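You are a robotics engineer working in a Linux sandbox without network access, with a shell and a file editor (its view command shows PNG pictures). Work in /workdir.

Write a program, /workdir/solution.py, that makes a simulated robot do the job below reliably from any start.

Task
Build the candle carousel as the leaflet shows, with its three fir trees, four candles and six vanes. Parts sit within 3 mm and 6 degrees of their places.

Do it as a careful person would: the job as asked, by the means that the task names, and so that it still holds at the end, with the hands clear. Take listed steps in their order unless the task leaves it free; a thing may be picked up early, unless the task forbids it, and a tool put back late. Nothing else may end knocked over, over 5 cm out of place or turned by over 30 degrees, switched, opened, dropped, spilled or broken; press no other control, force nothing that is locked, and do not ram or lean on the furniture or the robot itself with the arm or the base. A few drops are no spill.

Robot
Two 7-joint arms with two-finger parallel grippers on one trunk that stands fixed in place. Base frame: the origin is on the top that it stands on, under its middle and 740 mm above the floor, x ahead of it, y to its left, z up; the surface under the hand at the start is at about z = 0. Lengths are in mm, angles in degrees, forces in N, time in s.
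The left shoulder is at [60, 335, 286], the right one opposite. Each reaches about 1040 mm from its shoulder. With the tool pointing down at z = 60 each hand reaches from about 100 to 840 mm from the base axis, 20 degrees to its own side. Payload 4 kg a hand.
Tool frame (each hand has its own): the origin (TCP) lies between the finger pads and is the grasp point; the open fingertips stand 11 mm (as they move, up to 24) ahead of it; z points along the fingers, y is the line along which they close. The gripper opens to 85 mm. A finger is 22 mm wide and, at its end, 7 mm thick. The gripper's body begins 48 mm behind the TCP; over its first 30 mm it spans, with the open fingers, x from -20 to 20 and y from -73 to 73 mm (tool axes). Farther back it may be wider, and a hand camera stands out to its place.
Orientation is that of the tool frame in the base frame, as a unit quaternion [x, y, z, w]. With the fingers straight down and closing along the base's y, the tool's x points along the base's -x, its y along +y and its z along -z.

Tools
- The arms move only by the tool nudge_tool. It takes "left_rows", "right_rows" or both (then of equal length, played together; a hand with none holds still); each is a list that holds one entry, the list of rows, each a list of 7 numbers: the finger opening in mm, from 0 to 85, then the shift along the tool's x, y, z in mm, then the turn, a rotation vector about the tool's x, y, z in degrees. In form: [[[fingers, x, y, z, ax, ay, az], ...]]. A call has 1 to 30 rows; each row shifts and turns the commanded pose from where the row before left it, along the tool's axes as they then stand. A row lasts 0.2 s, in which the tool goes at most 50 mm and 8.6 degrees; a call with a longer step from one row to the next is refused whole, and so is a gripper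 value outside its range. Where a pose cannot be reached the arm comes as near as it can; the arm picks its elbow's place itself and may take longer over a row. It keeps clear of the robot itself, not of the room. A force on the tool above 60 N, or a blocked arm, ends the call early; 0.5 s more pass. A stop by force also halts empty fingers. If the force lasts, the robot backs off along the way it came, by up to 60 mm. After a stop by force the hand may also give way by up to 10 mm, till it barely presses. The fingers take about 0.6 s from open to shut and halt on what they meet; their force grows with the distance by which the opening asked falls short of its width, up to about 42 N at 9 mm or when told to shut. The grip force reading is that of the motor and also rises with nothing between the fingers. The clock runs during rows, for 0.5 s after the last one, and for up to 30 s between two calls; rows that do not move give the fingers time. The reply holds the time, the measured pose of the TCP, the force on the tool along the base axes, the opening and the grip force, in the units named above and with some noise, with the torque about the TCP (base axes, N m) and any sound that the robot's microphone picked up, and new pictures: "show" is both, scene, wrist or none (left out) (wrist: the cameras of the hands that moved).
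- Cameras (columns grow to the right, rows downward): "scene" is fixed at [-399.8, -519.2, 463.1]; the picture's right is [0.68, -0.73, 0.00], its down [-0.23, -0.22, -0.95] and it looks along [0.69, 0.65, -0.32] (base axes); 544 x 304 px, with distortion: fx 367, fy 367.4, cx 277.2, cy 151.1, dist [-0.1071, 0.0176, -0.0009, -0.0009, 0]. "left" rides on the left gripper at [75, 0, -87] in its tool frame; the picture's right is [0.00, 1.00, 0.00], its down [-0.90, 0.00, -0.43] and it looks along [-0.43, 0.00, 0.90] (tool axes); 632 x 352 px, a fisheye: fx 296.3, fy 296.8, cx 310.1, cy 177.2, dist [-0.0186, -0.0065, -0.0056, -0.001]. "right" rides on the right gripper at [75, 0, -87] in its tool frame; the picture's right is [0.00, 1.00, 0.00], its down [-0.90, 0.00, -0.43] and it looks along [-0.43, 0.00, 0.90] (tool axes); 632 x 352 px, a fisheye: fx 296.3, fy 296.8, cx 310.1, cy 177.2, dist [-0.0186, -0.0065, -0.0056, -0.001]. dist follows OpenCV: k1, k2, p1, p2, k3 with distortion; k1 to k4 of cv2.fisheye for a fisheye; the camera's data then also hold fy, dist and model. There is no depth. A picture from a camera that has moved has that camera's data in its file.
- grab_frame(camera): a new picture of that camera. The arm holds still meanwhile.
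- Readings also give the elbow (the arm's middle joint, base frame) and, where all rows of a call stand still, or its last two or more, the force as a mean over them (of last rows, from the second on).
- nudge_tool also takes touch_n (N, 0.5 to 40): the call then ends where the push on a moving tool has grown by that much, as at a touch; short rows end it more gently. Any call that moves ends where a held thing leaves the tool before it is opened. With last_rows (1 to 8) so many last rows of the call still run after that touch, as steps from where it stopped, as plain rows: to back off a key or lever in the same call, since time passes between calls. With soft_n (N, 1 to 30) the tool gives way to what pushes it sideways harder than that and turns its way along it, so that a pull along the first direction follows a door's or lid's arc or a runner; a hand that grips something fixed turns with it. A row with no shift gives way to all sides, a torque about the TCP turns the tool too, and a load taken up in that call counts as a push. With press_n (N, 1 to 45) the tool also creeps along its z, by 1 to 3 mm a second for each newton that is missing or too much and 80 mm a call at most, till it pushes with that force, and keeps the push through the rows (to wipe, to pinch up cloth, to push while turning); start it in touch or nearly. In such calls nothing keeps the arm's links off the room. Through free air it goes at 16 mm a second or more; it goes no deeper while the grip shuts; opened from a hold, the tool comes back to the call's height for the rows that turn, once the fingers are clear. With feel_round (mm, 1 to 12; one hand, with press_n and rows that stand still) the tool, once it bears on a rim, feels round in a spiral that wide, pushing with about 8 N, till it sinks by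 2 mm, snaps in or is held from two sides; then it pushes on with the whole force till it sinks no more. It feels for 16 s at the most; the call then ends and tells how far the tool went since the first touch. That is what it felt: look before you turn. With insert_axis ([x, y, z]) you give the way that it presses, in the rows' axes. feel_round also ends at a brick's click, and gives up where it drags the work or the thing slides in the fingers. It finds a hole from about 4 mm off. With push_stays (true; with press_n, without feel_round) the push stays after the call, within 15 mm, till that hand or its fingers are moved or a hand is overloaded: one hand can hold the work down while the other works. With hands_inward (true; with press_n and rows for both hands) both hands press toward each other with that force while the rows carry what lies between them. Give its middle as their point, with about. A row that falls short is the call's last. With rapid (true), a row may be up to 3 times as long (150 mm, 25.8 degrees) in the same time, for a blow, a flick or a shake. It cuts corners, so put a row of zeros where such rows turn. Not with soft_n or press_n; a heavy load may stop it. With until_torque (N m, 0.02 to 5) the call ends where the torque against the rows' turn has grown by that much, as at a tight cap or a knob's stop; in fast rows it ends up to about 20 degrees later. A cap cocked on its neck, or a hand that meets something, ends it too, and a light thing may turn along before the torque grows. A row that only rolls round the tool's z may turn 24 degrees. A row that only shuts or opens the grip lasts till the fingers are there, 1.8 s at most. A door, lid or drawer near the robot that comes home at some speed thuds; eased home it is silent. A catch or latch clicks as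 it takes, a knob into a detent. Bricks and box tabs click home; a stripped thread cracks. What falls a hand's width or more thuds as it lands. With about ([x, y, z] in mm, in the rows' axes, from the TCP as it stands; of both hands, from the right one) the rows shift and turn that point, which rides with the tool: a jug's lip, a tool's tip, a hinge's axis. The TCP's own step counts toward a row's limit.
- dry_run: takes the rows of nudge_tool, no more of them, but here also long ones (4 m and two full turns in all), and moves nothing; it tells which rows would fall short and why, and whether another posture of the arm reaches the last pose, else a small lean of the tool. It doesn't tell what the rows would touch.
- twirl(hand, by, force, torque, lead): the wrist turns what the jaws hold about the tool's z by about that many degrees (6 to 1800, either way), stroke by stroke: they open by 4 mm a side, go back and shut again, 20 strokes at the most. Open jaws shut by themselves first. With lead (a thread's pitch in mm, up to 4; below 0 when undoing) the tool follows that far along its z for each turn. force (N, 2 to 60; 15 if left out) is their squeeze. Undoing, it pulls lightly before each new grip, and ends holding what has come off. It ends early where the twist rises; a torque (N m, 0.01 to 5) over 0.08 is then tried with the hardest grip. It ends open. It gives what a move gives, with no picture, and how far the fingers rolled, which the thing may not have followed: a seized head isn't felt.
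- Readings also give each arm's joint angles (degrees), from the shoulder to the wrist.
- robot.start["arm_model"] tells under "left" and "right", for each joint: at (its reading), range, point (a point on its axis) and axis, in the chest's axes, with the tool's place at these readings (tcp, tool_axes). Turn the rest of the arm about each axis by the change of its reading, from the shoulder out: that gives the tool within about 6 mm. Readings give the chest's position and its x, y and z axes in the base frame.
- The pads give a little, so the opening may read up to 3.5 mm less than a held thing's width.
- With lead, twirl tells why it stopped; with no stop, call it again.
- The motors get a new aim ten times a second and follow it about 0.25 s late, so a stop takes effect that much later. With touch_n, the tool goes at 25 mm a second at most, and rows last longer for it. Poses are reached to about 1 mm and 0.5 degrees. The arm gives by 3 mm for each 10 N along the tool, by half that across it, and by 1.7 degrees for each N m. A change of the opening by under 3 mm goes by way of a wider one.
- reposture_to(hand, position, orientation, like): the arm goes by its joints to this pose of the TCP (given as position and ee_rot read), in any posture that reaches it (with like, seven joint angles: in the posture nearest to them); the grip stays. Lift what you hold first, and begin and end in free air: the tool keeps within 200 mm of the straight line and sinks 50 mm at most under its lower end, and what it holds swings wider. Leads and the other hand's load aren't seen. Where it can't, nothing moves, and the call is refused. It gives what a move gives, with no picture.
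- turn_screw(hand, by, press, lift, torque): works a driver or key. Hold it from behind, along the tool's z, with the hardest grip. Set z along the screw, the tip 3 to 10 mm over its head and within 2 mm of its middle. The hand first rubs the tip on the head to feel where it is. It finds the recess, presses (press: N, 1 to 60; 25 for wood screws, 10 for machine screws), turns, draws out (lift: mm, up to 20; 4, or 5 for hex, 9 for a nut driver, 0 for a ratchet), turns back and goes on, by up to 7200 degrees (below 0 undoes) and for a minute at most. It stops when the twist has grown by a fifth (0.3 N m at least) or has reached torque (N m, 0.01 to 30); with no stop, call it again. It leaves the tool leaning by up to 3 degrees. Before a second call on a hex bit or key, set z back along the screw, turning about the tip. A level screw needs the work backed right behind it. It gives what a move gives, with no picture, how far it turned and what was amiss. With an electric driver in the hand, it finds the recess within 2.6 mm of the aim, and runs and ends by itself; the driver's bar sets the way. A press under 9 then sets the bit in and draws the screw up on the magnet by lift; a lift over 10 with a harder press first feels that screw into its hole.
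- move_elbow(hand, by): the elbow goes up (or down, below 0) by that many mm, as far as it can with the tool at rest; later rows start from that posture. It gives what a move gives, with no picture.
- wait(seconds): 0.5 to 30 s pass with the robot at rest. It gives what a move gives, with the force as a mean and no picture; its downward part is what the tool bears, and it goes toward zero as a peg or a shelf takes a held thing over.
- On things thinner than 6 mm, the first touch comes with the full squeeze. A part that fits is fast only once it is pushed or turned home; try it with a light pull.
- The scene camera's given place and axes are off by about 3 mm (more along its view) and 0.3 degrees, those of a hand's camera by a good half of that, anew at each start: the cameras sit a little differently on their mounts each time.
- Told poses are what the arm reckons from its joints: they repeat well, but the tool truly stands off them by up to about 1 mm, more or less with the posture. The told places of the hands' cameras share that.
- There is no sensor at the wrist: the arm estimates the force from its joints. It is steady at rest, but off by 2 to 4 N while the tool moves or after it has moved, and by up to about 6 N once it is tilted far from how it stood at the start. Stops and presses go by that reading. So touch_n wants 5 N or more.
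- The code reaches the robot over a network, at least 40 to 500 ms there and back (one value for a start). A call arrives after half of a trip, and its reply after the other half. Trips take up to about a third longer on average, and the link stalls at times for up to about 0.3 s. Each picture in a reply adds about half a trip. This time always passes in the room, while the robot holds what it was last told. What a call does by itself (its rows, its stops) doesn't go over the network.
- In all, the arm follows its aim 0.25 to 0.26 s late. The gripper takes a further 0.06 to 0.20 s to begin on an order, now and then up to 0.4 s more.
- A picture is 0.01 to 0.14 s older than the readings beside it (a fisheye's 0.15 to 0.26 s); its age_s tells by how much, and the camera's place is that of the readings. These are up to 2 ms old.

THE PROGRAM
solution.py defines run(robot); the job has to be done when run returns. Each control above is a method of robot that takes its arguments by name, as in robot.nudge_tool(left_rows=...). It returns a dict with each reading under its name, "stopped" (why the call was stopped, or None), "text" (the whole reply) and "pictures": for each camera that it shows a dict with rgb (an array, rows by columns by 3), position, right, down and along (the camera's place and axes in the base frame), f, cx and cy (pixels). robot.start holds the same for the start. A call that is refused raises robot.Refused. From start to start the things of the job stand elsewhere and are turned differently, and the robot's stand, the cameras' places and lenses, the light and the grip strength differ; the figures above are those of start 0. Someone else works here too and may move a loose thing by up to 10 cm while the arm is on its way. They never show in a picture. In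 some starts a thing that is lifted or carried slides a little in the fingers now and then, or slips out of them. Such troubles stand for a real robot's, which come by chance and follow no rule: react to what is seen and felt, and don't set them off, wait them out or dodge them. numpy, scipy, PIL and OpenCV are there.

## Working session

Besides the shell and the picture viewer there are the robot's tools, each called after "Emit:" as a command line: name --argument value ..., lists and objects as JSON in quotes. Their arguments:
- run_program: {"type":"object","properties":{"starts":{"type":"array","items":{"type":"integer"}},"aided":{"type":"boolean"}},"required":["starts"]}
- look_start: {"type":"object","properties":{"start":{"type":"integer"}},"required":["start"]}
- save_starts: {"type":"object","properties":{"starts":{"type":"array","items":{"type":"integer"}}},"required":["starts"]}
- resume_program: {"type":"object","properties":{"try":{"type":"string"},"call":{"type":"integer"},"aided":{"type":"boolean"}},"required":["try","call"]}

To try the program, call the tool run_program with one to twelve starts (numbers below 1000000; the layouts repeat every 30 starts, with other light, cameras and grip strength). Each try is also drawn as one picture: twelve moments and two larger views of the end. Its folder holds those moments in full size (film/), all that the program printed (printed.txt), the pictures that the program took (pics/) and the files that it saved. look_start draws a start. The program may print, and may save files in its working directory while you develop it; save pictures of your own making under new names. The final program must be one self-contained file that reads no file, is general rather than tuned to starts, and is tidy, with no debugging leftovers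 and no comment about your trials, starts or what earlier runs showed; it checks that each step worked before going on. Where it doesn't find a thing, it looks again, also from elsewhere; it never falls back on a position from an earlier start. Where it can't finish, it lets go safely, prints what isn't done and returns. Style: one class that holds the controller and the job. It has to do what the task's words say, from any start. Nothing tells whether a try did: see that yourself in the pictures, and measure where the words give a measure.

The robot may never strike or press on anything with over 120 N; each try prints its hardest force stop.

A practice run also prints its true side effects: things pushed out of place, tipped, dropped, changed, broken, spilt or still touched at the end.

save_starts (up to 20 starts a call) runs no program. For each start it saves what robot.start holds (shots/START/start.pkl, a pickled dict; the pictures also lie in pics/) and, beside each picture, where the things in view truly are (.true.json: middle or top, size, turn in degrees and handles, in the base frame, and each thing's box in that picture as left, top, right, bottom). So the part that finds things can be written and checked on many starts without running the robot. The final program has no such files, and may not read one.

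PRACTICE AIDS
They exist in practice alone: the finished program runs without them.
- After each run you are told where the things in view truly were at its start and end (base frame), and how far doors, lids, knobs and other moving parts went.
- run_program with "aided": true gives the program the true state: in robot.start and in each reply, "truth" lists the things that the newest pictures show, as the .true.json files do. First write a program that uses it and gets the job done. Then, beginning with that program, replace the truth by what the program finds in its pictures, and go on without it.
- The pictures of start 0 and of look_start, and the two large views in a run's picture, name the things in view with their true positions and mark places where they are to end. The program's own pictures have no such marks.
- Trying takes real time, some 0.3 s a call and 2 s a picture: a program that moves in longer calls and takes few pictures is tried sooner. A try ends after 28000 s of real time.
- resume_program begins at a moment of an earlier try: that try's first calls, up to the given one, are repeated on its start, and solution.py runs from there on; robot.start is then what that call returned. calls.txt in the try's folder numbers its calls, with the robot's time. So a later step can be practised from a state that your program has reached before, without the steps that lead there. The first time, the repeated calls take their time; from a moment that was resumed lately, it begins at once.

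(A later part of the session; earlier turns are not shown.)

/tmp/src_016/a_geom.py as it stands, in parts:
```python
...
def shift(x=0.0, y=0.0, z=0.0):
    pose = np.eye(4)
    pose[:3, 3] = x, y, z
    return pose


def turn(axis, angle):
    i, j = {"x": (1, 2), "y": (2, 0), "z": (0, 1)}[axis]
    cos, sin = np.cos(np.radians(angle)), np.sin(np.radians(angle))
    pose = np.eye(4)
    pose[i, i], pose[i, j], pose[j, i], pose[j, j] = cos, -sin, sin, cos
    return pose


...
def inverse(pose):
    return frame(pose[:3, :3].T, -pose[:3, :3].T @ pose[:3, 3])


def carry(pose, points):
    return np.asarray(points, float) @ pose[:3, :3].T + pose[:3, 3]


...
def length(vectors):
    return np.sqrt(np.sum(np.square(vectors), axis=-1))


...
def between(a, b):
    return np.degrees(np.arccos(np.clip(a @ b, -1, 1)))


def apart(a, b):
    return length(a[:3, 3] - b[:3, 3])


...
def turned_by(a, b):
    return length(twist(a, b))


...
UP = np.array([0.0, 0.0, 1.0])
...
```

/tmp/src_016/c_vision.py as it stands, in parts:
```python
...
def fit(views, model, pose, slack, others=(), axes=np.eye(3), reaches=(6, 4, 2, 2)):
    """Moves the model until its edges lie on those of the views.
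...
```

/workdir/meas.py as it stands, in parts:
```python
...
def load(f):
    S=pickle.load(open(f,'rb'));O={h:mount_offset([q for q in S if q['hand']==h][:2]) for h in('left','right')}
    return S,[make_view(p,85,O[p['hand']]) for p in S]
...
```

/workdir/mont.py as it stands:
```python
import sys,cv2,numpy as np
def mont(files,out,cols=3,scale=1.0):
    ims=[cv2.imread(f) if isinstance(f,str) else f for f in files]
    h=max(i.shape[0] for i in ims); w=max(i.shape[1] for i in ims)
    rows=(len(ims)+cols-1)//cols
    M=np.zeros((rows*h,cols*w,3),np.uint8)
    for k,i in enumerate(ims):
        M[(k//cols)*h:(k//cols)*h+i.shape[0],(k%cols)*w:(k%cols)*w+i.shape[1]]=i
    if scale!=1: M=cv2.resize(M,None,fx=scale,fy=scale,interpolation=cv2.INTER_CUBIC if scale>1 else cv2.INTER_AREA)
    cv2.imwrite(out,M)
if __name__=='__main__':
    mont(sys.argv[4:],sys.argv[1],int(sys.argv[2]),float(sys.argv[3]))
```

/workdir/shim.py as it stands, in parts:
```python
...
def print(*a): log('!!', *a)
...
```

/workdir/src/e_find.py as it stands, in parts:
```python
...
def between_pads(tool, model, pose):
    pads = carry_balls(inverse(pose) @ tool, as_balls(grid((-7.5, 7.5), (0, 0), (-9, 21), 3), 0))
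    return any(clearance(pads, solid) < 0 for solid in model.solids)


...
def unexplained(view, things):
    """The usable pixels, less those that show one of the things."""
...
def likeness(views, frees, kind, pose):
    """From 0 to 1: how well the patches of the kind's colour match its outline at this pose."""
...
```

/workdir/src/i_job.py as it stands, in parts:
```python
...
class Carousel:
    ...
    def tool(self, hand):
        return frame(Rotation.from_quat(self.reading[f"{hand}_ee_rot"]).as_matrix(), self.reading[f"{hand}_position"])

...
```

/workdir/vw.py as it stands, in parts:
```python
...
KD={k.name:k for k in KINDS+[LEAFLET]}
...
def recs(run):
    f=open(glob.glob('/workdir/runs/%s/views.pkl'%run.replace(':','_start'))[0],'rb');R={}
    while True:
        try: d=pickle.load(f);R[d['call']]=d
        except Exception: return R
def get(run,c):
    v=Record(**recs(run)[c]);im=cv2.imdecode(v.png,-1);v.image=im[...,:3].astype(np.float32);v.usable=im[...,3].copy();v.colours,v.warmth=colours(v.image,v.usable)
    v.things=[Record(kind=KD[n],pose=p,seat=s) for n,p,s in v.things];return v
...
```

View /workdir/v/b.png

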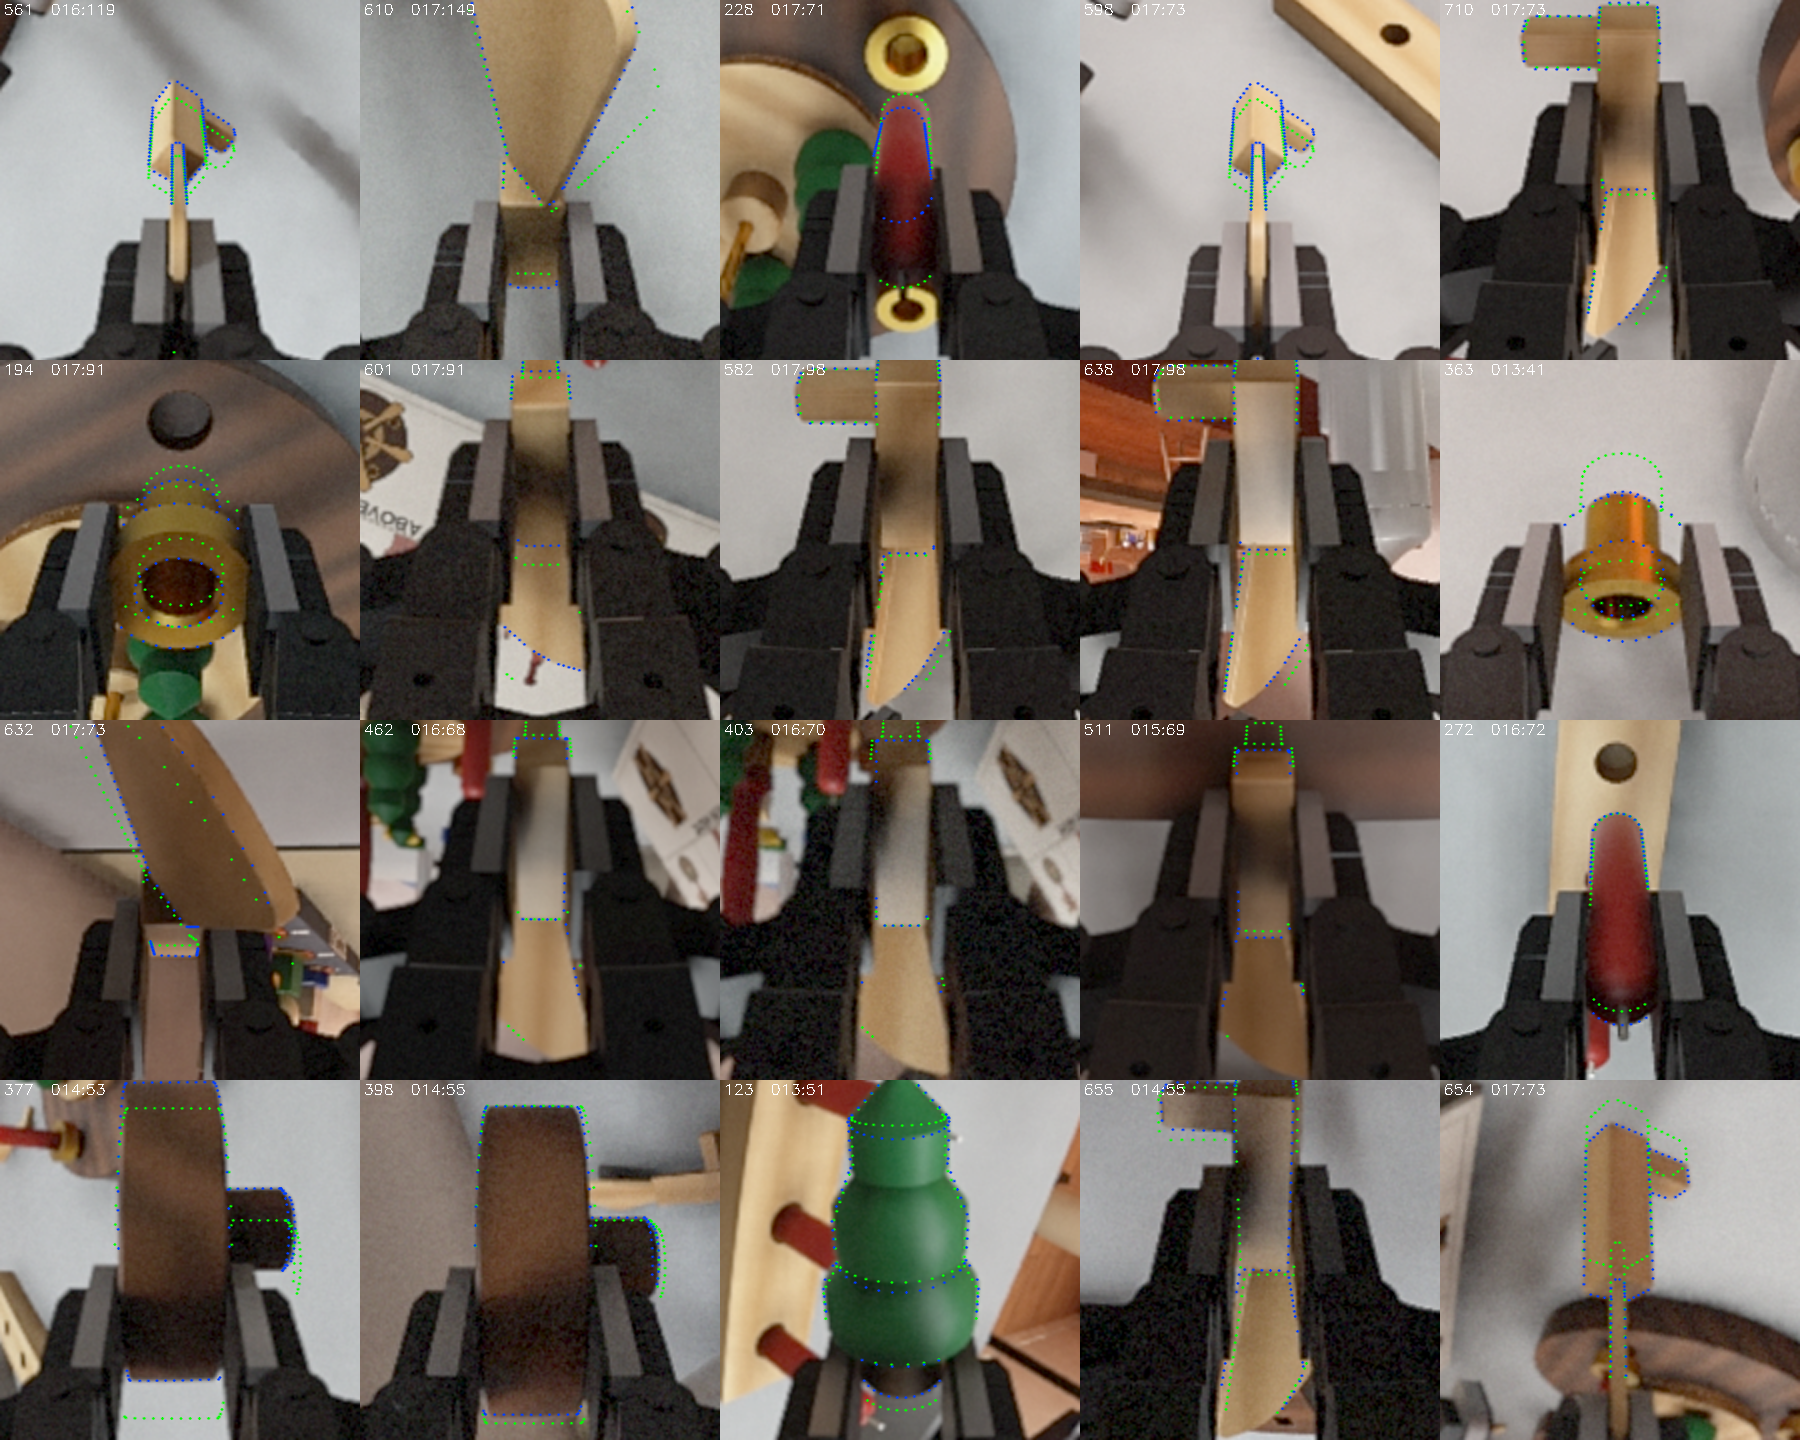

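```bash
cd /workdir && cat > t52.py <<'E'
import os; os.environ['OMP_NUM_THREADS']=os.environ['OPENBLAS_NUM_THREADS']='1'
from vw import *
D=pickle.load(open('/tmp/grips.pkl','rb'));part=int(sys.argv[1]);rng=np.random.default_rng(part)
hard={('017:71',228),('014:59',237),('016:68',462),('016:70',403),('015:69',511)}
L=[r for r in D if (r['run'],r['c']) in hard or not r['big'] and not r['dirty'] and r['ok'] in(3,4,9) and (r['merit']<.66 or (r['c']*7+len(r['run']))%9==0)][part::2]
R=[];last=None
for r in L:
    if r['run']!=last: recs.cache_clear();last=r['run']
    v=get(r['run'],r['c']);n,hp=v.held[v.hand];K=KD[n];M=K.model
    def refit(start, slack=(3, 0.7, 3, 1, 5, 1), reaches=(14, 10, 6, 4, 2, 2)):
        return fit([v],M,start,slack,axes=v.tool[:3,:3],reaches=reaches)
    true,_=refit(v.tool@inverse(hp),(0.7,0.5,0.7,0.5,1,1),(3,2,2))
    me=min((x for x in v.things if x.kind is K),key=lambda x:apart(x.pose,true));fr=[unexplained(v,[x for x in v.things if x is not me])]
    for slid in (0,1):
        a=rng.uniform(0,6.28);m=rng.uniform(2,8)
        prior=v.tool@shift(z=15)@shift(m*np.cos(a),0,m*np.sin(a))@turn('y',rng.uniform(-12,12))@shift(z=-15)@inverse(v.tool)@true if slid else v.tool@inverse(hp)
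        S=lambda s:v.tool@shift(z=15)@s@shift(z=-15)@inverse(v.tool)@prior
        C={None:refit(prior,(0.7,0.5,0.7,0.5,1,1),(3,2,2))}
        for k in [(0,o,a) for o in (0,7) for a in range(-36,37,12)]+[(x,z,a) for x,z in((6,0),(-6,0),(0,-6)) for a in(0,)]: C[k]=refit(S(shift(k[0],0,k[1])@turn('y',k[2])))
        g=carry(inverse(prior)@v.tool,UP*15)
        R.append((r,slid,{k:dict(s=s,l=likeness([v],fr,K,p),ang=turned_by(p,prior),sh=length(carry(p,g)-carry(prior,g)),ok=between_pads(v.tool,M,p),err=length((inverse(true)@p)[:2,3]),ez=abs((inverse(true)@p)[2,3]),ea=between(p[:3,2],true[:3,2])) for k,(p,s) in C.items()}))
pickle.dump(R,open('/tmp/bench%d.pkl'%part,'wb'));print(len(R))
E
time (python3 t52.py 0 & python3 t52.py 1; wait)
cat > t53.py <<'E'
import pickle,numpy as np
from collections import Counter
R=sum((pickle.load(open('/tmp/bench%d.pkl'%p,'rb')) for p in(0,1)),[])
def ev(wl,margin,pa,ps,thr,extra,pads=True,show=False):
    bad=[Counter(),Counter()];gross=[0,0]
    for r,slid,C in R:
        p=C[None];ks=[k for k in C if k and (extra or (k[0]==0 and k[1]>=0))] if p['s']<thr else [(0,0,0)]
        sc=lambda c:c['s']+wl*c['l']-(c is not p)*(margin+pa*c['ang']+ps*c['sh'])
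        b=max([p]+[C[k] for k in ks if C[k]['ok'] or not pads],key=sc)
        if b['err']>2.5: bad[slid][r['kind']]+=1
        if b['err']>6 or b['ea']>10:
            gross[slid]+=1
            if show: print(r['run'],r['c'],r['kind'],slid,{k:round(float(x),2) for k,x in b.items()},'prior',round(p['s'],2),round(p['l'],2),b is p)
    print((wl,margin,pa,ps,thr,extra,pads),'still',sum(bad[0].values()),gross[0],'slid',sum(bad[1].values()),gross[1],dict(bad[1]))
if __name__=='__main__':
    print(len(R)//2,Counter(r['kind'] for r,s,_ in R if s))
    ev(0,.1,0,0,.55,0,False);ev(0,.1,0,0,.55,0)
    for wl in (.3,.6,1): ev(wl,.1,0,0,.55,0)
    for thr in (.55,.7,1.1):
        for m,pa,ps in ((.1,0,0),(.06,.004,.005),(.03,.008,.01),(.08,.008,.01)): ev(.5,m,pa,ps,thr,1)
E
python3 t53.py
```

```text
344
346
345 Counter({'vane': 156, 'candle': 61, 'socket': 50, 'tree': 40, 'column': 18, 'turntable': 13, 'hub': 7})
(0, 0.1, 0, 0, 0.55, 0, False) still 7 4 slid 81 50 {'candle': 20, 'socket': 6, 'vane': 46, 'turntable': 1, 'column': 2, 'tree': 5, 'hub': 1}
(0, 0.1, 0, 0, 0.55, 0, True) still 6 2 slid 79 49 {'candle': 20, 'socket': 6, 'vane': 44, 'turntable': 1, 'column': 2, 'tree': 5, 'hub': 1}
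(0.3, 0.1, 0, 0, 0.55, 0, True) still 5 1 slid 63 38 {'socket': 6, 'vane': 40, 'turntable': 1, 'column': 2, 'tree': 6, 'candle': 8}
(0.6, 0.1, 0, 0, 0.55, 0, True) still 5 1 slid 59 33 {'vane': 38, 'socket': 5, 'column': 3, 'tree': 6, 'candle': 7}
(1, 0.1, 0, 0, 0.55, 0, True) still 5 1 slid 58 33 {'vane': 37, 'socket': 5, 'column': 3, 'tree': 6, 'candle': 7}
(0.5, 0.1, 0, 0, 0.55, 1, True) still 6 1 slid 37 12 {'vane': 25, 'socket': 1, 'candle': 6, 'column': 2, 'tree': 3}
(0.5, 0.06, 0.004, 0.005, 0.55, 1, True) still 5 0 slid 34 10 {'vane': 22, 'socket': 1, 'candle': 6, 'column': 2, 'tree': 3}
(0.5, 0.03, 0.008, 0.01, 0.55, 1, True) still 5 0 slid 34 11 {'vane': 22, 'socket': 1, 'candle': 6, 'column': 2, 'tree': 3}
(0.5, 0.08, 0.008, 0.01, 0.55, 1, True) still 4 0 slid 37 13 {'vane': 24, 'column': 3, 'socket': 1, 'candle': 6, 'tree': 3}
(0.5, 0.1, 0, 0, 0.7, 1, True) still 8 1 slid 31 9 {'vane': 22, 'tree': 3, 'candle': 4, 'column': 2}
(0.5, 0.06, 0.004, 0.005, 0.7, 1, True) still 8 0 slid 27 6 {'vane': 18, 'tree': 3, 'candle': 4, 'column': 2}
(0.5, 0.03, 0.008, 0.01, 0.7, 1, True) still 8 0 slid 27 5 {'vane': 18, 'tree': 3, 'candle': 4, 'column': 2}
(0.5, 0.08, 0.008, 0.01, 0.7, 1, True) still 5 0 slid 29 6 {'vane': 19, 'column': 3, 'tree': 3, 'candle': 4}
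(0.5, 0.1, 0, 0, 1.1, 1, True) still 8 1 slid 31 9 {'vane': 22, 'tree': 3, 'candle': 4, 'column': 2}
(0.5, 0.06, 0.004, 0.005, 1.1, 1, True) still 8 0 slid 26 6 {'vane': 17, 'tree': 3, 'candle': 4, 'column': 2}
(0.5, 0.03, 0.008, 0.01, 1.1, 1, True) still 8 0 slid 26 5 {'vane': 17, 'tree': 3, 'candle': 4, 'column': 2}
(0.5, 0.08, 0.008, 0.01, 1.1, 1, True) still 5 0 slid 29 6 {'vane': 19, 'column': 3, 'tree': 3, 'candle': 4}
real	0m57.128s
user	1m49.825s
sys	0m2.352s
```

```bash
cd /workdir && wc -l src/*.py && cat build.sh && grep -n "def " src/i_job.py
```

```text
  205 src/a_geom.py
   62 src/b_parts.py
  117 src/c_vision.py
  100 src/d_view.py
  208 src/e_find.py
   51 src/f_room.py
  116 src/g_arm.py
   99 src/h_steps.py
  788 src/i_job.py
 1746 total
#!/bin/sh
cd /workdir; cat src/[a-z]_*.py > solution.py
[ "$1" = final ] || cat shim.py >> solution.py
[ "$1" = drops ] && echo "DROPS.update(turntable=.15, tree=.12, socket=.1, candle=.1, column=.3, hub=.3, vane=.04)" >> solution.py
true
13:    def __init__(self, robot):
29:    def tool(self, hand):
32:    def joints(self, hand):
35:    def gap(self, hand):
38:    def command(self, hand, goal, control, **arguments):
61:    def follow(self, hand, poses, **options):
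71:    def glide(self, hand, goal, stride=30, **options):
79:    def fingers(self, hand, opening):
84:    def narrow(self, hand, opening):
87:    def look(self, hand):
97:    def set_walls(self, back, side):
101:    def others(self, *things):
104:    def resting(self, skip=None):
107:    def clearances(self, balls, skip=None):
117:    def body(self, hand, joints):
123:    def stance(self, hand, tool, gaps, way=np.zeros(3), rise=0, skip=None, margin=1.5):
143:    def effort(self, stance, thing=None):
150:    def exits(hand, stop):
164:    def route(self, hand, goal, margin=35):
168:        def room(first, second):
181:    def swing(self, hand, start, stop):
191:    def travel(self, hand, goal, detours=True):
204:    def park(self, hand):
209:    def approach(self, stance):
216:    def withdraw(self, hand):
223:    def overlook(self, x, y, height=420):
235:    def look_around(self, pose):
242:    def look_along(self):
247:    def survey(self):
270:    def table_places(self):
273:    def all_of(self, kind):
276:    def seated(self):
279:    def carried_by(self, thing):
282:    def move(self, thing, pose):
288:    def lose(self, thing):
295:    def miss(self, kind):
298:    def locate(self, thing, views, turns=True):
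317:    def check(self, thing, views):
324:    def matches(self, thing, views):
328:    def review(self, things, views):
340:    def in_a_seat(self, kind, views):
349:    def seek(self):
367:    def inspect(self):
372:    def measure_grip(self, hand, view):
380:        def refit(slide, slack=(3, 0.7, 3, 1, 5, 1), reaches=(14, 10, 6, 4, 2, 2)):
396:    def free_seats(self, step):
402:    def placings(self, step, hand, grip):
415:    def outlook(self, step, hand, grip):
419:    def pickings(self, step, thing, hand, grip):
438:    def choose_pick(self, step, thing):
452:    def take(self, hand, thing, grip, tool, way):
467:    def let_go(self, hand, play=10):
471:    def ways_into_the_open(self, thing):
475:        def room(moved):
484:    def shove(self, thing):
504:    def draw_out(self, hand, rack, before):
521:    def pick(self, step):
553:    def meeting_poses(self, model, left, right):
572:    def meeting(self, giver, grip, pose):
593:    def hand_over(self, step, giver):
628:    def free_spots(self, radius, near):
633:    def put_on_table(self, stance):
644:    def set_down(self, step, hand):
657:    def lay_down(self, hand):
672:    def let_down(self, hand):
680:    def lower_into(self, hand, goal, depth):
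682:        def height():
703:    def put_in(self, step, stance):
725:    def bring(self, hand):
740:    def still_out(self, step):
743:    def advance(self):
760:    def try_to(self, action, *arguments):
771:    def build(self):
787:def run(robot):
```

```bash
cd /workdir && cat t52.py; echo ------; cat t53.py; echo -----; cat ed.py
```

```text
import os; os.environ['OMP_NUM_THREADS']=os.environ['OPENBLAS_NUM_THREADS']='1'
from vw import *
D=pickle.load(open('/tmp/grips.pkl','rb'));part=int(sys.argv[1]);rng=np.random.default_rng(part)
hard={('017:71',228),('014:59',237),('016:68',462),('016:70',403),('015:69',511)}
L=[r for r in D if (r['run'],r['c']) in hard or not r['big'] and not r['dirty'] and r['ok'] in(3,4,9) and (r['merit']<.66 or (r['c']*7+len(r['run']))%9==0)][part::2]
R=[];last=None
for r in L:
    if r['run']!=last: recs.cache_clear();last=r['run']
    v=get(r['run'],r['c']);n,hp=v.held[v.hand];K=KD[n];M=K.model
    def refit(start, slack=(3, 0.7, 3, 1, 5, 1), reaches=(14, 10, 6, 4, 2, 2)):
        return fit([v],M,start,slack,axes=v.tool[:3,:3],reaches=reaches)
    true,_=refit(v.tool@inverse(hp),(0.7,0.5,0.7,0.5,1,1),(3,2,2))
    me=min((x for x in v.things if x.kind is K),key=lambda x:apart(x.pose,true));fr=[unexplained(v,[x for x in v.things if x is not me])]
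    for slid in (0,1):
        a=rng.uniform(0,6.28);m=rng.uniform(2,8)
        prior=v.tool@shift(z=15)@shift(m*np.cos(a),0,m*np.sin(a))@turn('y',rng.uniform(-12,12))@shift(z=-15)@inverse(v.tool)@true if slid else v.tool@inverse(hp)
        S=lambda s:v.tool@shift(z=15)@s@shift(z=-15)@inverse(v.tool)@prior
        C={None:refit(prior,(0.7,0.5,0.7,0.5,1,1),(3,2,2))}
        for k in [(0,o,a) for o in (0,7) for a in range(-36,37,12)]+[(x,z,a) for x,z in((6,0),(-6,0),(0,-6)) for a in(0,)]: C[k]=refit(S(shift(k[0],0,k[1])@turn('y',k[2])))
        g=carry(inverse(prior)@v.tool,UP*15)
        R.append((r,slid,{k:dict(s=s,l=likeness([v],fr,K,p),ang=turned_by(p,prior),sh=length(carry(p,g)-carry(prior,g)),ok=between_pads(v.tool,M,p),err=length((inverse(true)@p)[:2,3]),ez=abs((inverse(true)@p)[2,3]),ea=between(p[:3,2],true[:3,2])) for k,(p,s) in C.items()}))
pickle.dump(R,open('/tmp/bench%d.pkl'%part,'wb'));print(len(R))
------
import pickle,numpy as np
from collections import Counter
R=sum((pickle.load(open('/tmp/bench%d.pkl'%p,'rb')) for p in(0,1)),[])
def ev(wl,margin,pa,ps,thr,extra,pads=True,show=False):
    bad=[Counter(),Counter()];gross=[0,0]
    for r,slid,C in R:
        p=C[None];ks=[k for k in C if k and (extra or (k[0]==0 and k[1]>=0))] if p['s']<thr else [(0,0,0)]
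        sc=lambda c:c['s']+wl*c['l']-(c is not p)*(margin+pa*c['ang']+ps*c['sh'])
        b=max([p]+[C[k] for k in ks if C[k]['ok'] or not pads],key=sc)
        if b['err']>2.5: bad[slid][r['kind']]+=1
        if b['err']>6 or b['ea']>10:
            gross[slid]+=1
            if show: print(r['run'],r['c'],r['kind'],slid,{k:round(float(x),2) for k,x in b.items()},'prior',round(p['s'],2),round(p['l'],2),b is p)
    print((wl,margin,pa,ps,thr,extra,pads),'still',sum(bad[0].values()),gross[0],'slid',sum(bad[1].values()),gross[1],dict(bad[1]))
if __name__=='__main__':
    print(len(R)//2,Counter(r['kind'] for r,s,_ in R if s))
    ev(0,.1,0,0,.55,0,False);ev(0,.1,0,0,.55,0)
    for wl in (.3,.6,1): ev(wl,.1,0,0,.55,0)
    for thr in (.55,.7,1.1):
        for m,pa,ps in ((.1,0,0),(.06,.004,.005),(.03,.008,.01),(.08,.008,.01)): ev(.5,m,pa,ps,thr,1)
-----
def rep(f,*pairs):
    p='/workdir/'+(f if '.' in f else [x for x in __import__('glob').glob('src/%s_*.py'%f)][0]); s=open(p).read()
    for a,b in zip(pairs[::2],pairs[1::2]):
        assert s.count(a)==1,(s.count(a),a)
        s=s.replace(a,b)
    open(p,'w').write(s)
def method(f,name,new):
    import re
    p='/workdir/'+(f if '.' in f else __import__('glob').glob('src/%s_*.py'%f)[0]); s=open(p).read()
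    m=re.search(r'^( *)def %s\(.*?(?=\n+(?: {0,%s}\S|\Z))'%(name,len(re.search(r'^( *)def %s\('%name,s,re.M).group(1))),s,re.M|re.S)
    s=s[:m.start()]+new.strip('\n')+s[m.end():]; open(p,'w').write(s)
```

```bash
cd /workdir && sed -n 1,400p src/i_job.py
```

```text
# ---------------------------------------------------------------- the job

MOST_ACTIONS, MOST_SECONDS, MOST_SETBACKS_IN_A_ROW = 220, 3600, 14


class Setback(Exception):
    """Something did not go as planned."""


class Carousel:
    """Controls the robot, keeps track of the things on the table and builds the carousel."""

    def __init__(self, robot):
        self.robot = robot
        self.reading = robot.start
        self.aim = {hand: self.tool(hand) for hand in SIDES}
        self.opening = dict.fromkeys(SIDES, 85)
        self.held = dict.fromkeys(SIDES)
        self.way_out = dict.fromkeys(SIDES)
        self.offsets = {hand: mount_offset(robot.start["pictures"][hand]) for hand in SIDES}
        self.things, self.lost = [], []
        self.attempt = None
        self.moves_with_part = self.setbacks = 0
        self.inspected = False
        self.set_walls(690, max(self.aim["left"][1, 3], shoulder("left")[1]) + 200)

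    # ------------------------------------------------------------ readings and plain moves

    def tool(self, hand):
        return frame(Rotation.from_quat(self.reading[f"{hand}_ee_rot"]).as_matrix(), self.reading[f"{hand}_position"])

    def joints(self, hand):
        return np.array(self.reading[f"{hand}_joint angles"], float)

    def gap(self, hand):
        return self.reading[f"{hand}_finger_gap"]

    def command(self, hand, goal, control, **arguments):
        """Calls one of the robot's controls and checks what came of it. Tells whether it ended at a touch."""
        self.reading = control(**arguments)
        stopped, tool = self.reading["stopped"] or "", self.tool(hand)
        touched = "as much as was asked" in stopped
        fell_short = not touched and (stopped or apart(tool, goal) > 8)
        if touched:
            way = unit(goal[:3, 3] - self.aim[hand][:3, 3])
            goal = shift(*way * (way @ (tool - goal)[:3, 3])) @ goal
        if apart(tool, goal) > 1.6:
            goal = frame(goal[:3, :3], tool[:3, 3])
        self.aim[hand] = tool if fell_short else goal
        for holder, held in self.held.items():
            if held:
                held.thing.pose = self.tool(holder) @ inverse(held.pose)
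            if held and (self.gap(holder) < 0.4 * held.width or holder == hand and "left the tool" in stopped):
                self.held[holder] = None
                self.lose(held.thing)
                raise Setback(f"the {held.thing.kind.name} left the {holder} hand")
        if fell_short:
            raise Setback(f"the {hand} hand did not get to its goal: {stopped}")
        return touched

    def follow(self, hand, poses, **options):
        """Takes the tool through the poses, one a row. Tells whether that ended at a touch."""
        for first in range(0, len(poses), 30):
            part = [self.aim[hand], *poses[first:first + 30]]
            rows = [[self.opening[hand], *carry(inverse(a), b[:3, 3]), *twist(a, b)] for a, b in zip(part, part[1:])]
            options[f"{hand}_rows"] = [np.array(rows, float).tolist()]
            if self.command(hand, part[-1], self.robot.nudge_tool, **options):
                return True
        return False

    def glide(self, hand, goal, stride=30, **options):
        """Moves the tool in a straight line, so many mm a row."""
        start = self.aim[hand]
        way, rotation = goal[:3, 3] - start[:3, 3], twist(start, goal)
        shares = np.linspace(0, 1, int(max(length(way) / stride, length(rotation) / 5)) + 2)[1:, None]
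        axes = start[:3, :3] @ Rotation.from_rotvec(shares * rotation, degrees=True).as_matrix()
        return self.follow(hand, list(map(frame, axes, start[:3, 3] + shares * way)), **options)

    def fingers(self, hand, opening):
        if opening != self.opening[hand]:
            self.opening[hand] = opening
            self.follow(hand, [self.aim[hand]] * 2)

    def narrow(self, hand, opening):
        self.fingers(hand, min(self.opening[hand], opening))

    def look(self, hand):
        self.follow(hand, [self.aim[hand]], show="wrist")
        other = OTHER_HAND[hand]
        balls = np.vstack([arm_balls(hand, self.joints(hand)), arm_balls(other, self.joints(other)),
                           carry_balls(self.tool(other), hand_balls(round(self.gap(other))))])
        picture = self.reading["pictures"][hand]
        return make_view(picture, self.tool(hand)[:3, 3], self.gap(hand), self.offsets[hand], balls)

    # ------------------------------------------------------------ keeping clear

    def set_walls(self, back, side):
        self.back, self.side = back, side
        self.fixtures = surroundings(back, side) + ROBOT_FEET

    def others(self, *things):
        return [thing for thing in self.things if all(thing is not other for other in things)]

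    def resting(self, skip=None):
        return self.others(skip, *(held.thing for held in self.held.values() if held))

    def clearances(self, balls, skip=None):
        """How far the balls are from each fixture and from each thing that is not in a hand."""
        gaps = [clearance(balls, solid) for solid in self.fixtures]
        for thing in self.resting(skip):
            model = thing.kind.model
            near = balls[length(balls[:, :3] - carry(thing.pose, model.middle)) < model.radius + balls[:, 3] + 60]
            near = carry_balls(inverse(thing.pose), near)
            gaps.append(min(clearance(near, solid) for solid in model.solids) if len(near) else 60)
        return np.array(gaps)

    def body(self, hand, joints):
        """Balls that cover the arm, the hand and its load at these joint angles."""
        tool, held = links(hand, joints)[1], self.held[hand]
        load = [carry_balls(tool @ inverse(held.pose), held.thing.kind.model.balls)] if held else []
        return np.vstack([arm_balls(hand, joints), carry_balls(tool, hand_balls(round(self.gap(hand)))), *load])

    def stance(self, hand, tool, gaps, way=np.zeros(3), rise=0, skip=None, margin=1.5):
        """How the arm can be at this pose with these finger gaps, and go out along the way with the last; or None."""
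        outside = shift(*way) @ tool
        for swing in (0, 30, -30):
            inner = posture(hand, tool, swing)
            outer = None if inner is None else posture(hand, outside, swing)
            if outer is None or np.abs(outer - inner).max() > 60:
                continue
            *staying, leaving = (carry_balls(tool, hand_balls(round(gap))) for gap in gaps)
            balls = np.vstack([*staying, swept(leaving, UP * rise), swept(leaving + (0, 0, rise, 0), way - UP * rise),
                               arm_balls(hand, inner), arm_balls(hand, outer)])
            room = np.append(self.clearances(balls, skip), gap_between(balls, parked_balls(OTHER_HAND[hand])) - 15)
            if room.min() > margin:
                crossing, backward = max(-SIDES[hand] * tool[1, 3], 0) / 150, max(inner[0] - 110, 0) / 15
                strain = np.exp(-min(joint_room(inner), joint_room(outer)) / 10) + abs(swing) / 30
                strain += max(crossing, crossing ** 2) + backward
                return Record(hand=hand, tool=tool, joints=inner, way=way, balls=balls,
                              outside=Record(tool=outside, joints=outer), cost=strain + 3 * np.exp(-room / 6).sum())
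        return None

    def effort(self, stance, thing=None):
        """The stance's cost, with that of getting there and of having failed on the thing in the like of it."""
        failed = sum(turned_by(other.tool, stance.tool) < 40 for other in (thing.failures if thing else []))
        journey = np.abs(stance.outside.joints - self.joints(stance.hand)).max()
        return stance.cost + journey / 200 + failed * (failed + 1)

    @staticmethod
    def exits(hand, stop):
        """The stop itself, and stops above it, behind it and in easier reach; folded, to pass the trunk."""
        inward = unit((shoulder(hand) - stop.tool[:3, 3]) * (1, 1, 0)) * (1 if stop.joints[3] < 132 else -0.5)
        tools = [shift(*UP * rise + aside) @ stop.tool for rise in (0, 50, 110, 190, 290)
                 for aside in (np.zeros(3), -70 * stop.tool[:3, 2], 100 * inward, 220 * inward)]
        postures = [posture(hand, tool, np.clip(stop.joints[2], -30, 30)) for tool in tools[1:]]
        if abs(stop.joints[2]) > 10:
            postures += [posture(hand, tool, 0) for tool in tools]
        if stop.joints[0] > 80:
            roll = np.clip(stop.joints[6], -90, 90)
            postures += [FOLDED + (bearing, 0, 0, 0, 0, 0, roll) for bearing in (stop.joints[0], 50)]
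        return [stop] + [Record(tool=links(hand, joints)[1], joints=joints)
                         for joints in postures if joints is not None]

    def route(self, hand, goal, margin=35):
        """The legs of the shortest way by the joints that keeps clear of everything; or None."""
        other = self.body(OTHER_HAND[hand], self.joints(OTHER_HAND[hand]))

        def room(first, second):
            balls = np.vstack([self.body(hand, joints) for joints in stages(first, second, 12)])
            return np.append(self.clearances(balls), gap_between(balls, other) / 2)

        start = Record(tool=self.aim[hand], joints=self.joints(hand))
        at_start, at_goal = room(start, start), room(goal, goal)
        if at_goal[-1] < 3 or at_goal[len(self.fixtures):].min() < -1 or at_goal.min() < -20:
            return None
        at_ends = np.minimum(np.minimum(at_start, at_goal), margin)
        needed = np.minimum(at_ends - 2, 0.6 * at_ends)
        return shortest_way(self.exits(hand, start) + self.exits(hand, goal)[::-1],
                            lambda *leg: (room(*leg) > needed).all())

    def swing(self, hand, start, stop):
        """Turns all joints evenly from one stop to the next, in stages so short that the arm makes no detour."""
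        for joints in stages(start, stop, 220)[1:]:
            tool = links(hand, joints)[1]
            try:
                self.command(hand, tool, partial(self.robot.reposture_to, hand=hand), position=tool[:3, 3].tolist(),
                             orientation=Rotation.from_matrix(tool[:3, :3]).as_quat().tolist(), like=joints.tolist())
            except self.robot.Refused:
                self.glide(hand, tool)

    def travel(self, hand, goal, detours=True):
        legs = self.route(hand, goal)
        for parked in (OTHER_HAND[hand], hand):
            if legs is None and detours:
                self.park(parked)
                legs = self.route(hand, goal)
        if legs is None and self.setbacks > 2:
            legs = self.route(hand, goal, margin=12)
        if legs is None:
            raise Setback(f"there is no free way for the {hand} hand")
        for leg in legs:
            self.swing(hand, *leg)

    def park(self, hand):
        tool = links(hand, PARKED)[1]
        if apart(self.aim[hand], tool) > 5:
            self.travel(hand, Record(tool=tool, joints=PARKED), detours=False)

    def approach(self, stance):
        """Goes to the outer end of the stance's way, with the other arm well out of it."""
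        other = OTHER_HAND[stance.hand]
        if gap_between(stance.balls, self.body(other, self.joints(other))) < 60:
            self.park(other)
        self.travel(stance.hand, stance.outside)

    def withdraw(self, hand):
        way, self.way_out[hand] = self.way_out[hand], None
        if way is not None:
            self.glide(hand, shift(*way) @ self.aim[hand], 20)

    # ------------------------------------------------------------ finding things

    def overlook(self, x, y, height=420):
        """A list with one view straight down from about this place; empty if no hand can get there."""
        place = shift(np.clip(x, 180, self.back - 230), min(y, self.side - 190), height)
        for hand, facing in product(sorted(SIDES, key=lambda hand: -y * SIDES[hand]), (90, 0, -90, 180)):
            stance = self.stance(hand, place @ turn("z", facing) @ DOWNWARD @ turn("y", 25), [85], margin=25)
            if stance and not self.held[hand]:
                self.park(OTHER_HAND[hand])
                self.travel(hand, stance)
                self.fingers(hand, 85)
                return [self.look(hand)]
        return []

    def look_around(self, pose):
        """Views of a place from four sides, as far as the walls allow."""
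        middle = np.clip(pose[:3, 3] - (0, 40, 0), (250, -np.inf, 0), (self.back - 300, self.side - 260, 0))
        views = [view for x, y, _ in middle + 110 * spokes(4)
                 for view in self.overlook(x, y, height=310) or self.overlook(x, y)]
        return views or self.look_along()

    def look_along(self):
        """Views of the whole table, from other places than those of the survey."""
        rows = np.arange(self.side - WORKPLACE, self.side - 60, 130)
        return [view for x, y in zip(cycle((270, 450)), rows) for view in self.overlook(x, y, height=380)]

    def survey(self):
        """Lifts the hands, goes along the table to find the walls, and then finds the things."""
        for hand in SIDES:
            self.glide(hand, shift(z=max(400 - self.aim[hand][2, 3], 0)) @ self.aim[hand])
        views, side, first = [], None, shoulder("left")[1]
        for y in np.arange(first, first + 800, 170):
            self.set_walls(self.back, max(self.side, y + 200))
            views += self.overlook(370, y)
            side = find_wall(views, 1, (first + 100, y + 420), (100, 690))
            if side:
                break
        self.set_walls(self.back, side or self.side)
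        if self.side - y > 280:
            views += self.overlook(370, self.side)
        for y in np.arange(first - 170, self.side - WORKPLACE - 90, -170):
            views += self.overlook(370, y)
        self.set_walls(find_wall(views, 0, (600, 900), (self.side - WORKPLACE, self.side)) or self.back, self.side)
        self.things = find_leaflet(views, self.back, self.side)
        for kind in KINDS:
            self.things += search(views, kind, kind.usual, self.table_places(), self.things, kind.count)
            for _ in range(kind.count - len(self.all_of(kind))):
                self.miss(kind)

    def table_places(self):
        return grid((-40, self.back - 12), (self.side - WORKPLACE, self.side - 12), (0, 0), 3)

    def all_of(self, kind):
        return [thing for thing in self.things if thing.kind is kind]

    def seated(self):
        return [thing for step in STEPS for thing in self.all_of(step.kind) if thing.seat]

    def carried_by(self, thing):
        return [other for other in self.things if other.seat and other.seat.parent is thing]

    def move(self, thing, pose):
        """Notes a thing's new pose; what sits on it goes along."""
        for other in self.carried_by(thing):
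            self.move(other, pose @ inverse(thing.pose) @ other.pose)
        thing.pose = pose

    def lose(self, thing):
        """Notes that a thing has to be looked for, and so has what sat on it."""
        self.things = self.others(thing)
        self.lost.append(thing)
        for other in self.carried_by(thing):
            self.lose(other)

    def miss(self, kind):
        self.lose(new_thing(kind, shift(*self.table_places().mean(0)), 0))

    def locate(self, thing, views, turns=True):
        """Finds a thing again, at or near its noted place. Tells whether it has all but kept that place."""
        kind, others, noted = thing.kind, self.others(thing), thing.pose
        if thing.seat or self.carried_by(thing):
            pose, thing.merit = settle_seated(views, kind, noted, solids_of(others), turns, self.carried_by(thing))
        else:
            pose, thing.merit = settle_loose(views, kind, noted, others)
            if thing.merit < FAIR_MERIT:
                places = self.table_places()
                places = places[length((places - carry(noted, kind.model.middle))[:, :2]) < 140]
                for found in search(views, kind, [noted], places, others, 1):
                    if found.merit > thing.merit + 0.05:
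                        pose, thing.merit = found.pose, found.merit
        if thing.merit < LEAST_MERIT:
            self.lose(thing)
            raise Setback(f"the {kind.name} is not where it should be")
        self.move(thing, pose)
        return apart(pose, noted) < 10 and turned_by(pose, noted) < 8

    def check(self, thing, views):
        """Makes sure that a part sits all the way down in its seat."""
        self.locate(thing, views)
        if thing.pose[2, 3] > (thing.seat.parent.pose @ thing.seat.pose)[2, 3] + 3:
            thing.seat = None
            raise Setback(f"the {thing.kind.name} is not all the way down")

    def matches(self, thing, views):
        """For each of the thing's inner points that should be in sight: whether the view has its colour there."""
        return colours_shown(views, thing.kind, thing.pose, solids_of(self.others(thing))) == thing.kind.colour

    def review(self, things, views):
        """Finds those of the things again that should be well in sight. A part that leans is no longer in its seat."""
        for thing in things:
            if len(self.matches(thing, views)) < 35 or any(thing is lost for lost in self.lost):
                continue
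            riders = np.concatenate([[True], *(self.matches(rider, views) for rider in self.carried_by(thing))])
            with suppress(Setback):
                self.locate(thing, views, turns=riders.mean() < 0.5)
                if thing.seat and thing.merit < 0.6:
                    thing.pose = with_lean(views, thing.kind, thing.pose, solids_of(self.others(thing)))
                    thing.seat = thing.seat if is_upright(thing.pose) else None

    def in_a_seat(self, kind, views):
        """The parts of this kind that the views show in seats that were taken to be free."""
        found = []
        for seat in [seat for step in STEPS if step.kind is kind for seat in self.free_seats(step)]:
            pose, merit = settle_seated(views, kind, seat.parent.pose @ seat.pose, solids_of(self.things))
            if merit > FAIR_MERIT and apart(pose, seat.parent.pose @ seat.pose) < 4:
                found.append(new_thing(kind, pose, merit, seat))
        return found

    def seek(self):
        """Looks for a lost thing around the place where it was last, and then all over the table."""
        lost = self.lost[0]
        views = self.look_around(lost.pose)
        near = [thing for thing in self.resting() if length((thing.pose - lost.pose)[:2, 3]) < 170]
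        self.review([thing for thing in near if not thing.seat and thing.kind is not LEAFLET], views)
        found = self.in_a_seat(lost.kind, views)
        found += search_fallen(views, lost.kind, self.table_places(), self.things + found)
        if not any(thing.merit > FAIR_MERIT for thing in found):
            found += search_fallen(self.look_along(), lost.kind, self.table_places(), self.things)
        del self.lost[0]
        if not found:
            raise Setback(f"the {lost.kind.name} is not to be seen")
        self.things.append(max(found, key=lambda thing: thing.merit * (1.4 if thing.seat else 1)))
        self.things[-1].failures = lost.failures
        if any(thing.kind is BASE for thing in near):
            self.review(self.seated(), views)

    def inspect(self):
        """Checks each part of the finished carousel."""
        self.review(self.seated(), self.look_around(self.all_of(BASE)[0].pose))
        self.inspected = not self.lost

    def measure_grip(self, hand, view):
        """Finds out how the held part sits in the fingers, and tells by how much it has turned in them.

        That it has slid is believed only on good evidence.
        """
        held = self.held[hand]
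        model = held.thing.kind.model

        def refit(slide, slack=(3, 0.7, 3, 1, 5, 1), reaches=(14, 10, 6, 4, 2, 2)):
            start = view.tool @ shift(z=15) @ slide @ shift(z=-15) @ inverse(held.pose)
            return fit([view], model, start, slack, axes=view.tool[:3, :3], reaches=reaches)

        pose, support = refit(np.eye(4), (0.7, 0.5, 0.7, 0.5, 1, 1), (3, 2, 2))
        slides = product((0, 7), range(-36, 37, 12)) if support < 0.55 else [(0, 0)]
        fits = [refit(shift(z=out) @ turn("y", angle)) for out, angle in slides]
        better = [slid for slid in fits if slid[1] > support + 0.1 and between_pads(view.tool, model, slid[0])]
        pose, support = best_fit([(pose, support), *better])
        angle = turned_by(pose @ held.pose, view.tool)
        held.thing.pose, held.thing.merit, held.pose = pose, support, inverse(pose) @ view.tool
        held.slid += angle * (angle > 10)
        return angle

    # ------------------------------------------------------------ choosing grips

    def free_seats(self, step):
        taken = [thing.seat for thing in self.all_of(step.kind) if thing.seat]
        parents = [parent for parent in self.all_of(step.parent) if parent.seat or parent.kind is BASE]
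        return [Record(parent=parent, pose=pose) for parent, pose in product(parents, step.seats)
                if not any(seat.parent is parent and seat.pose is pose for seat in taken)]
```

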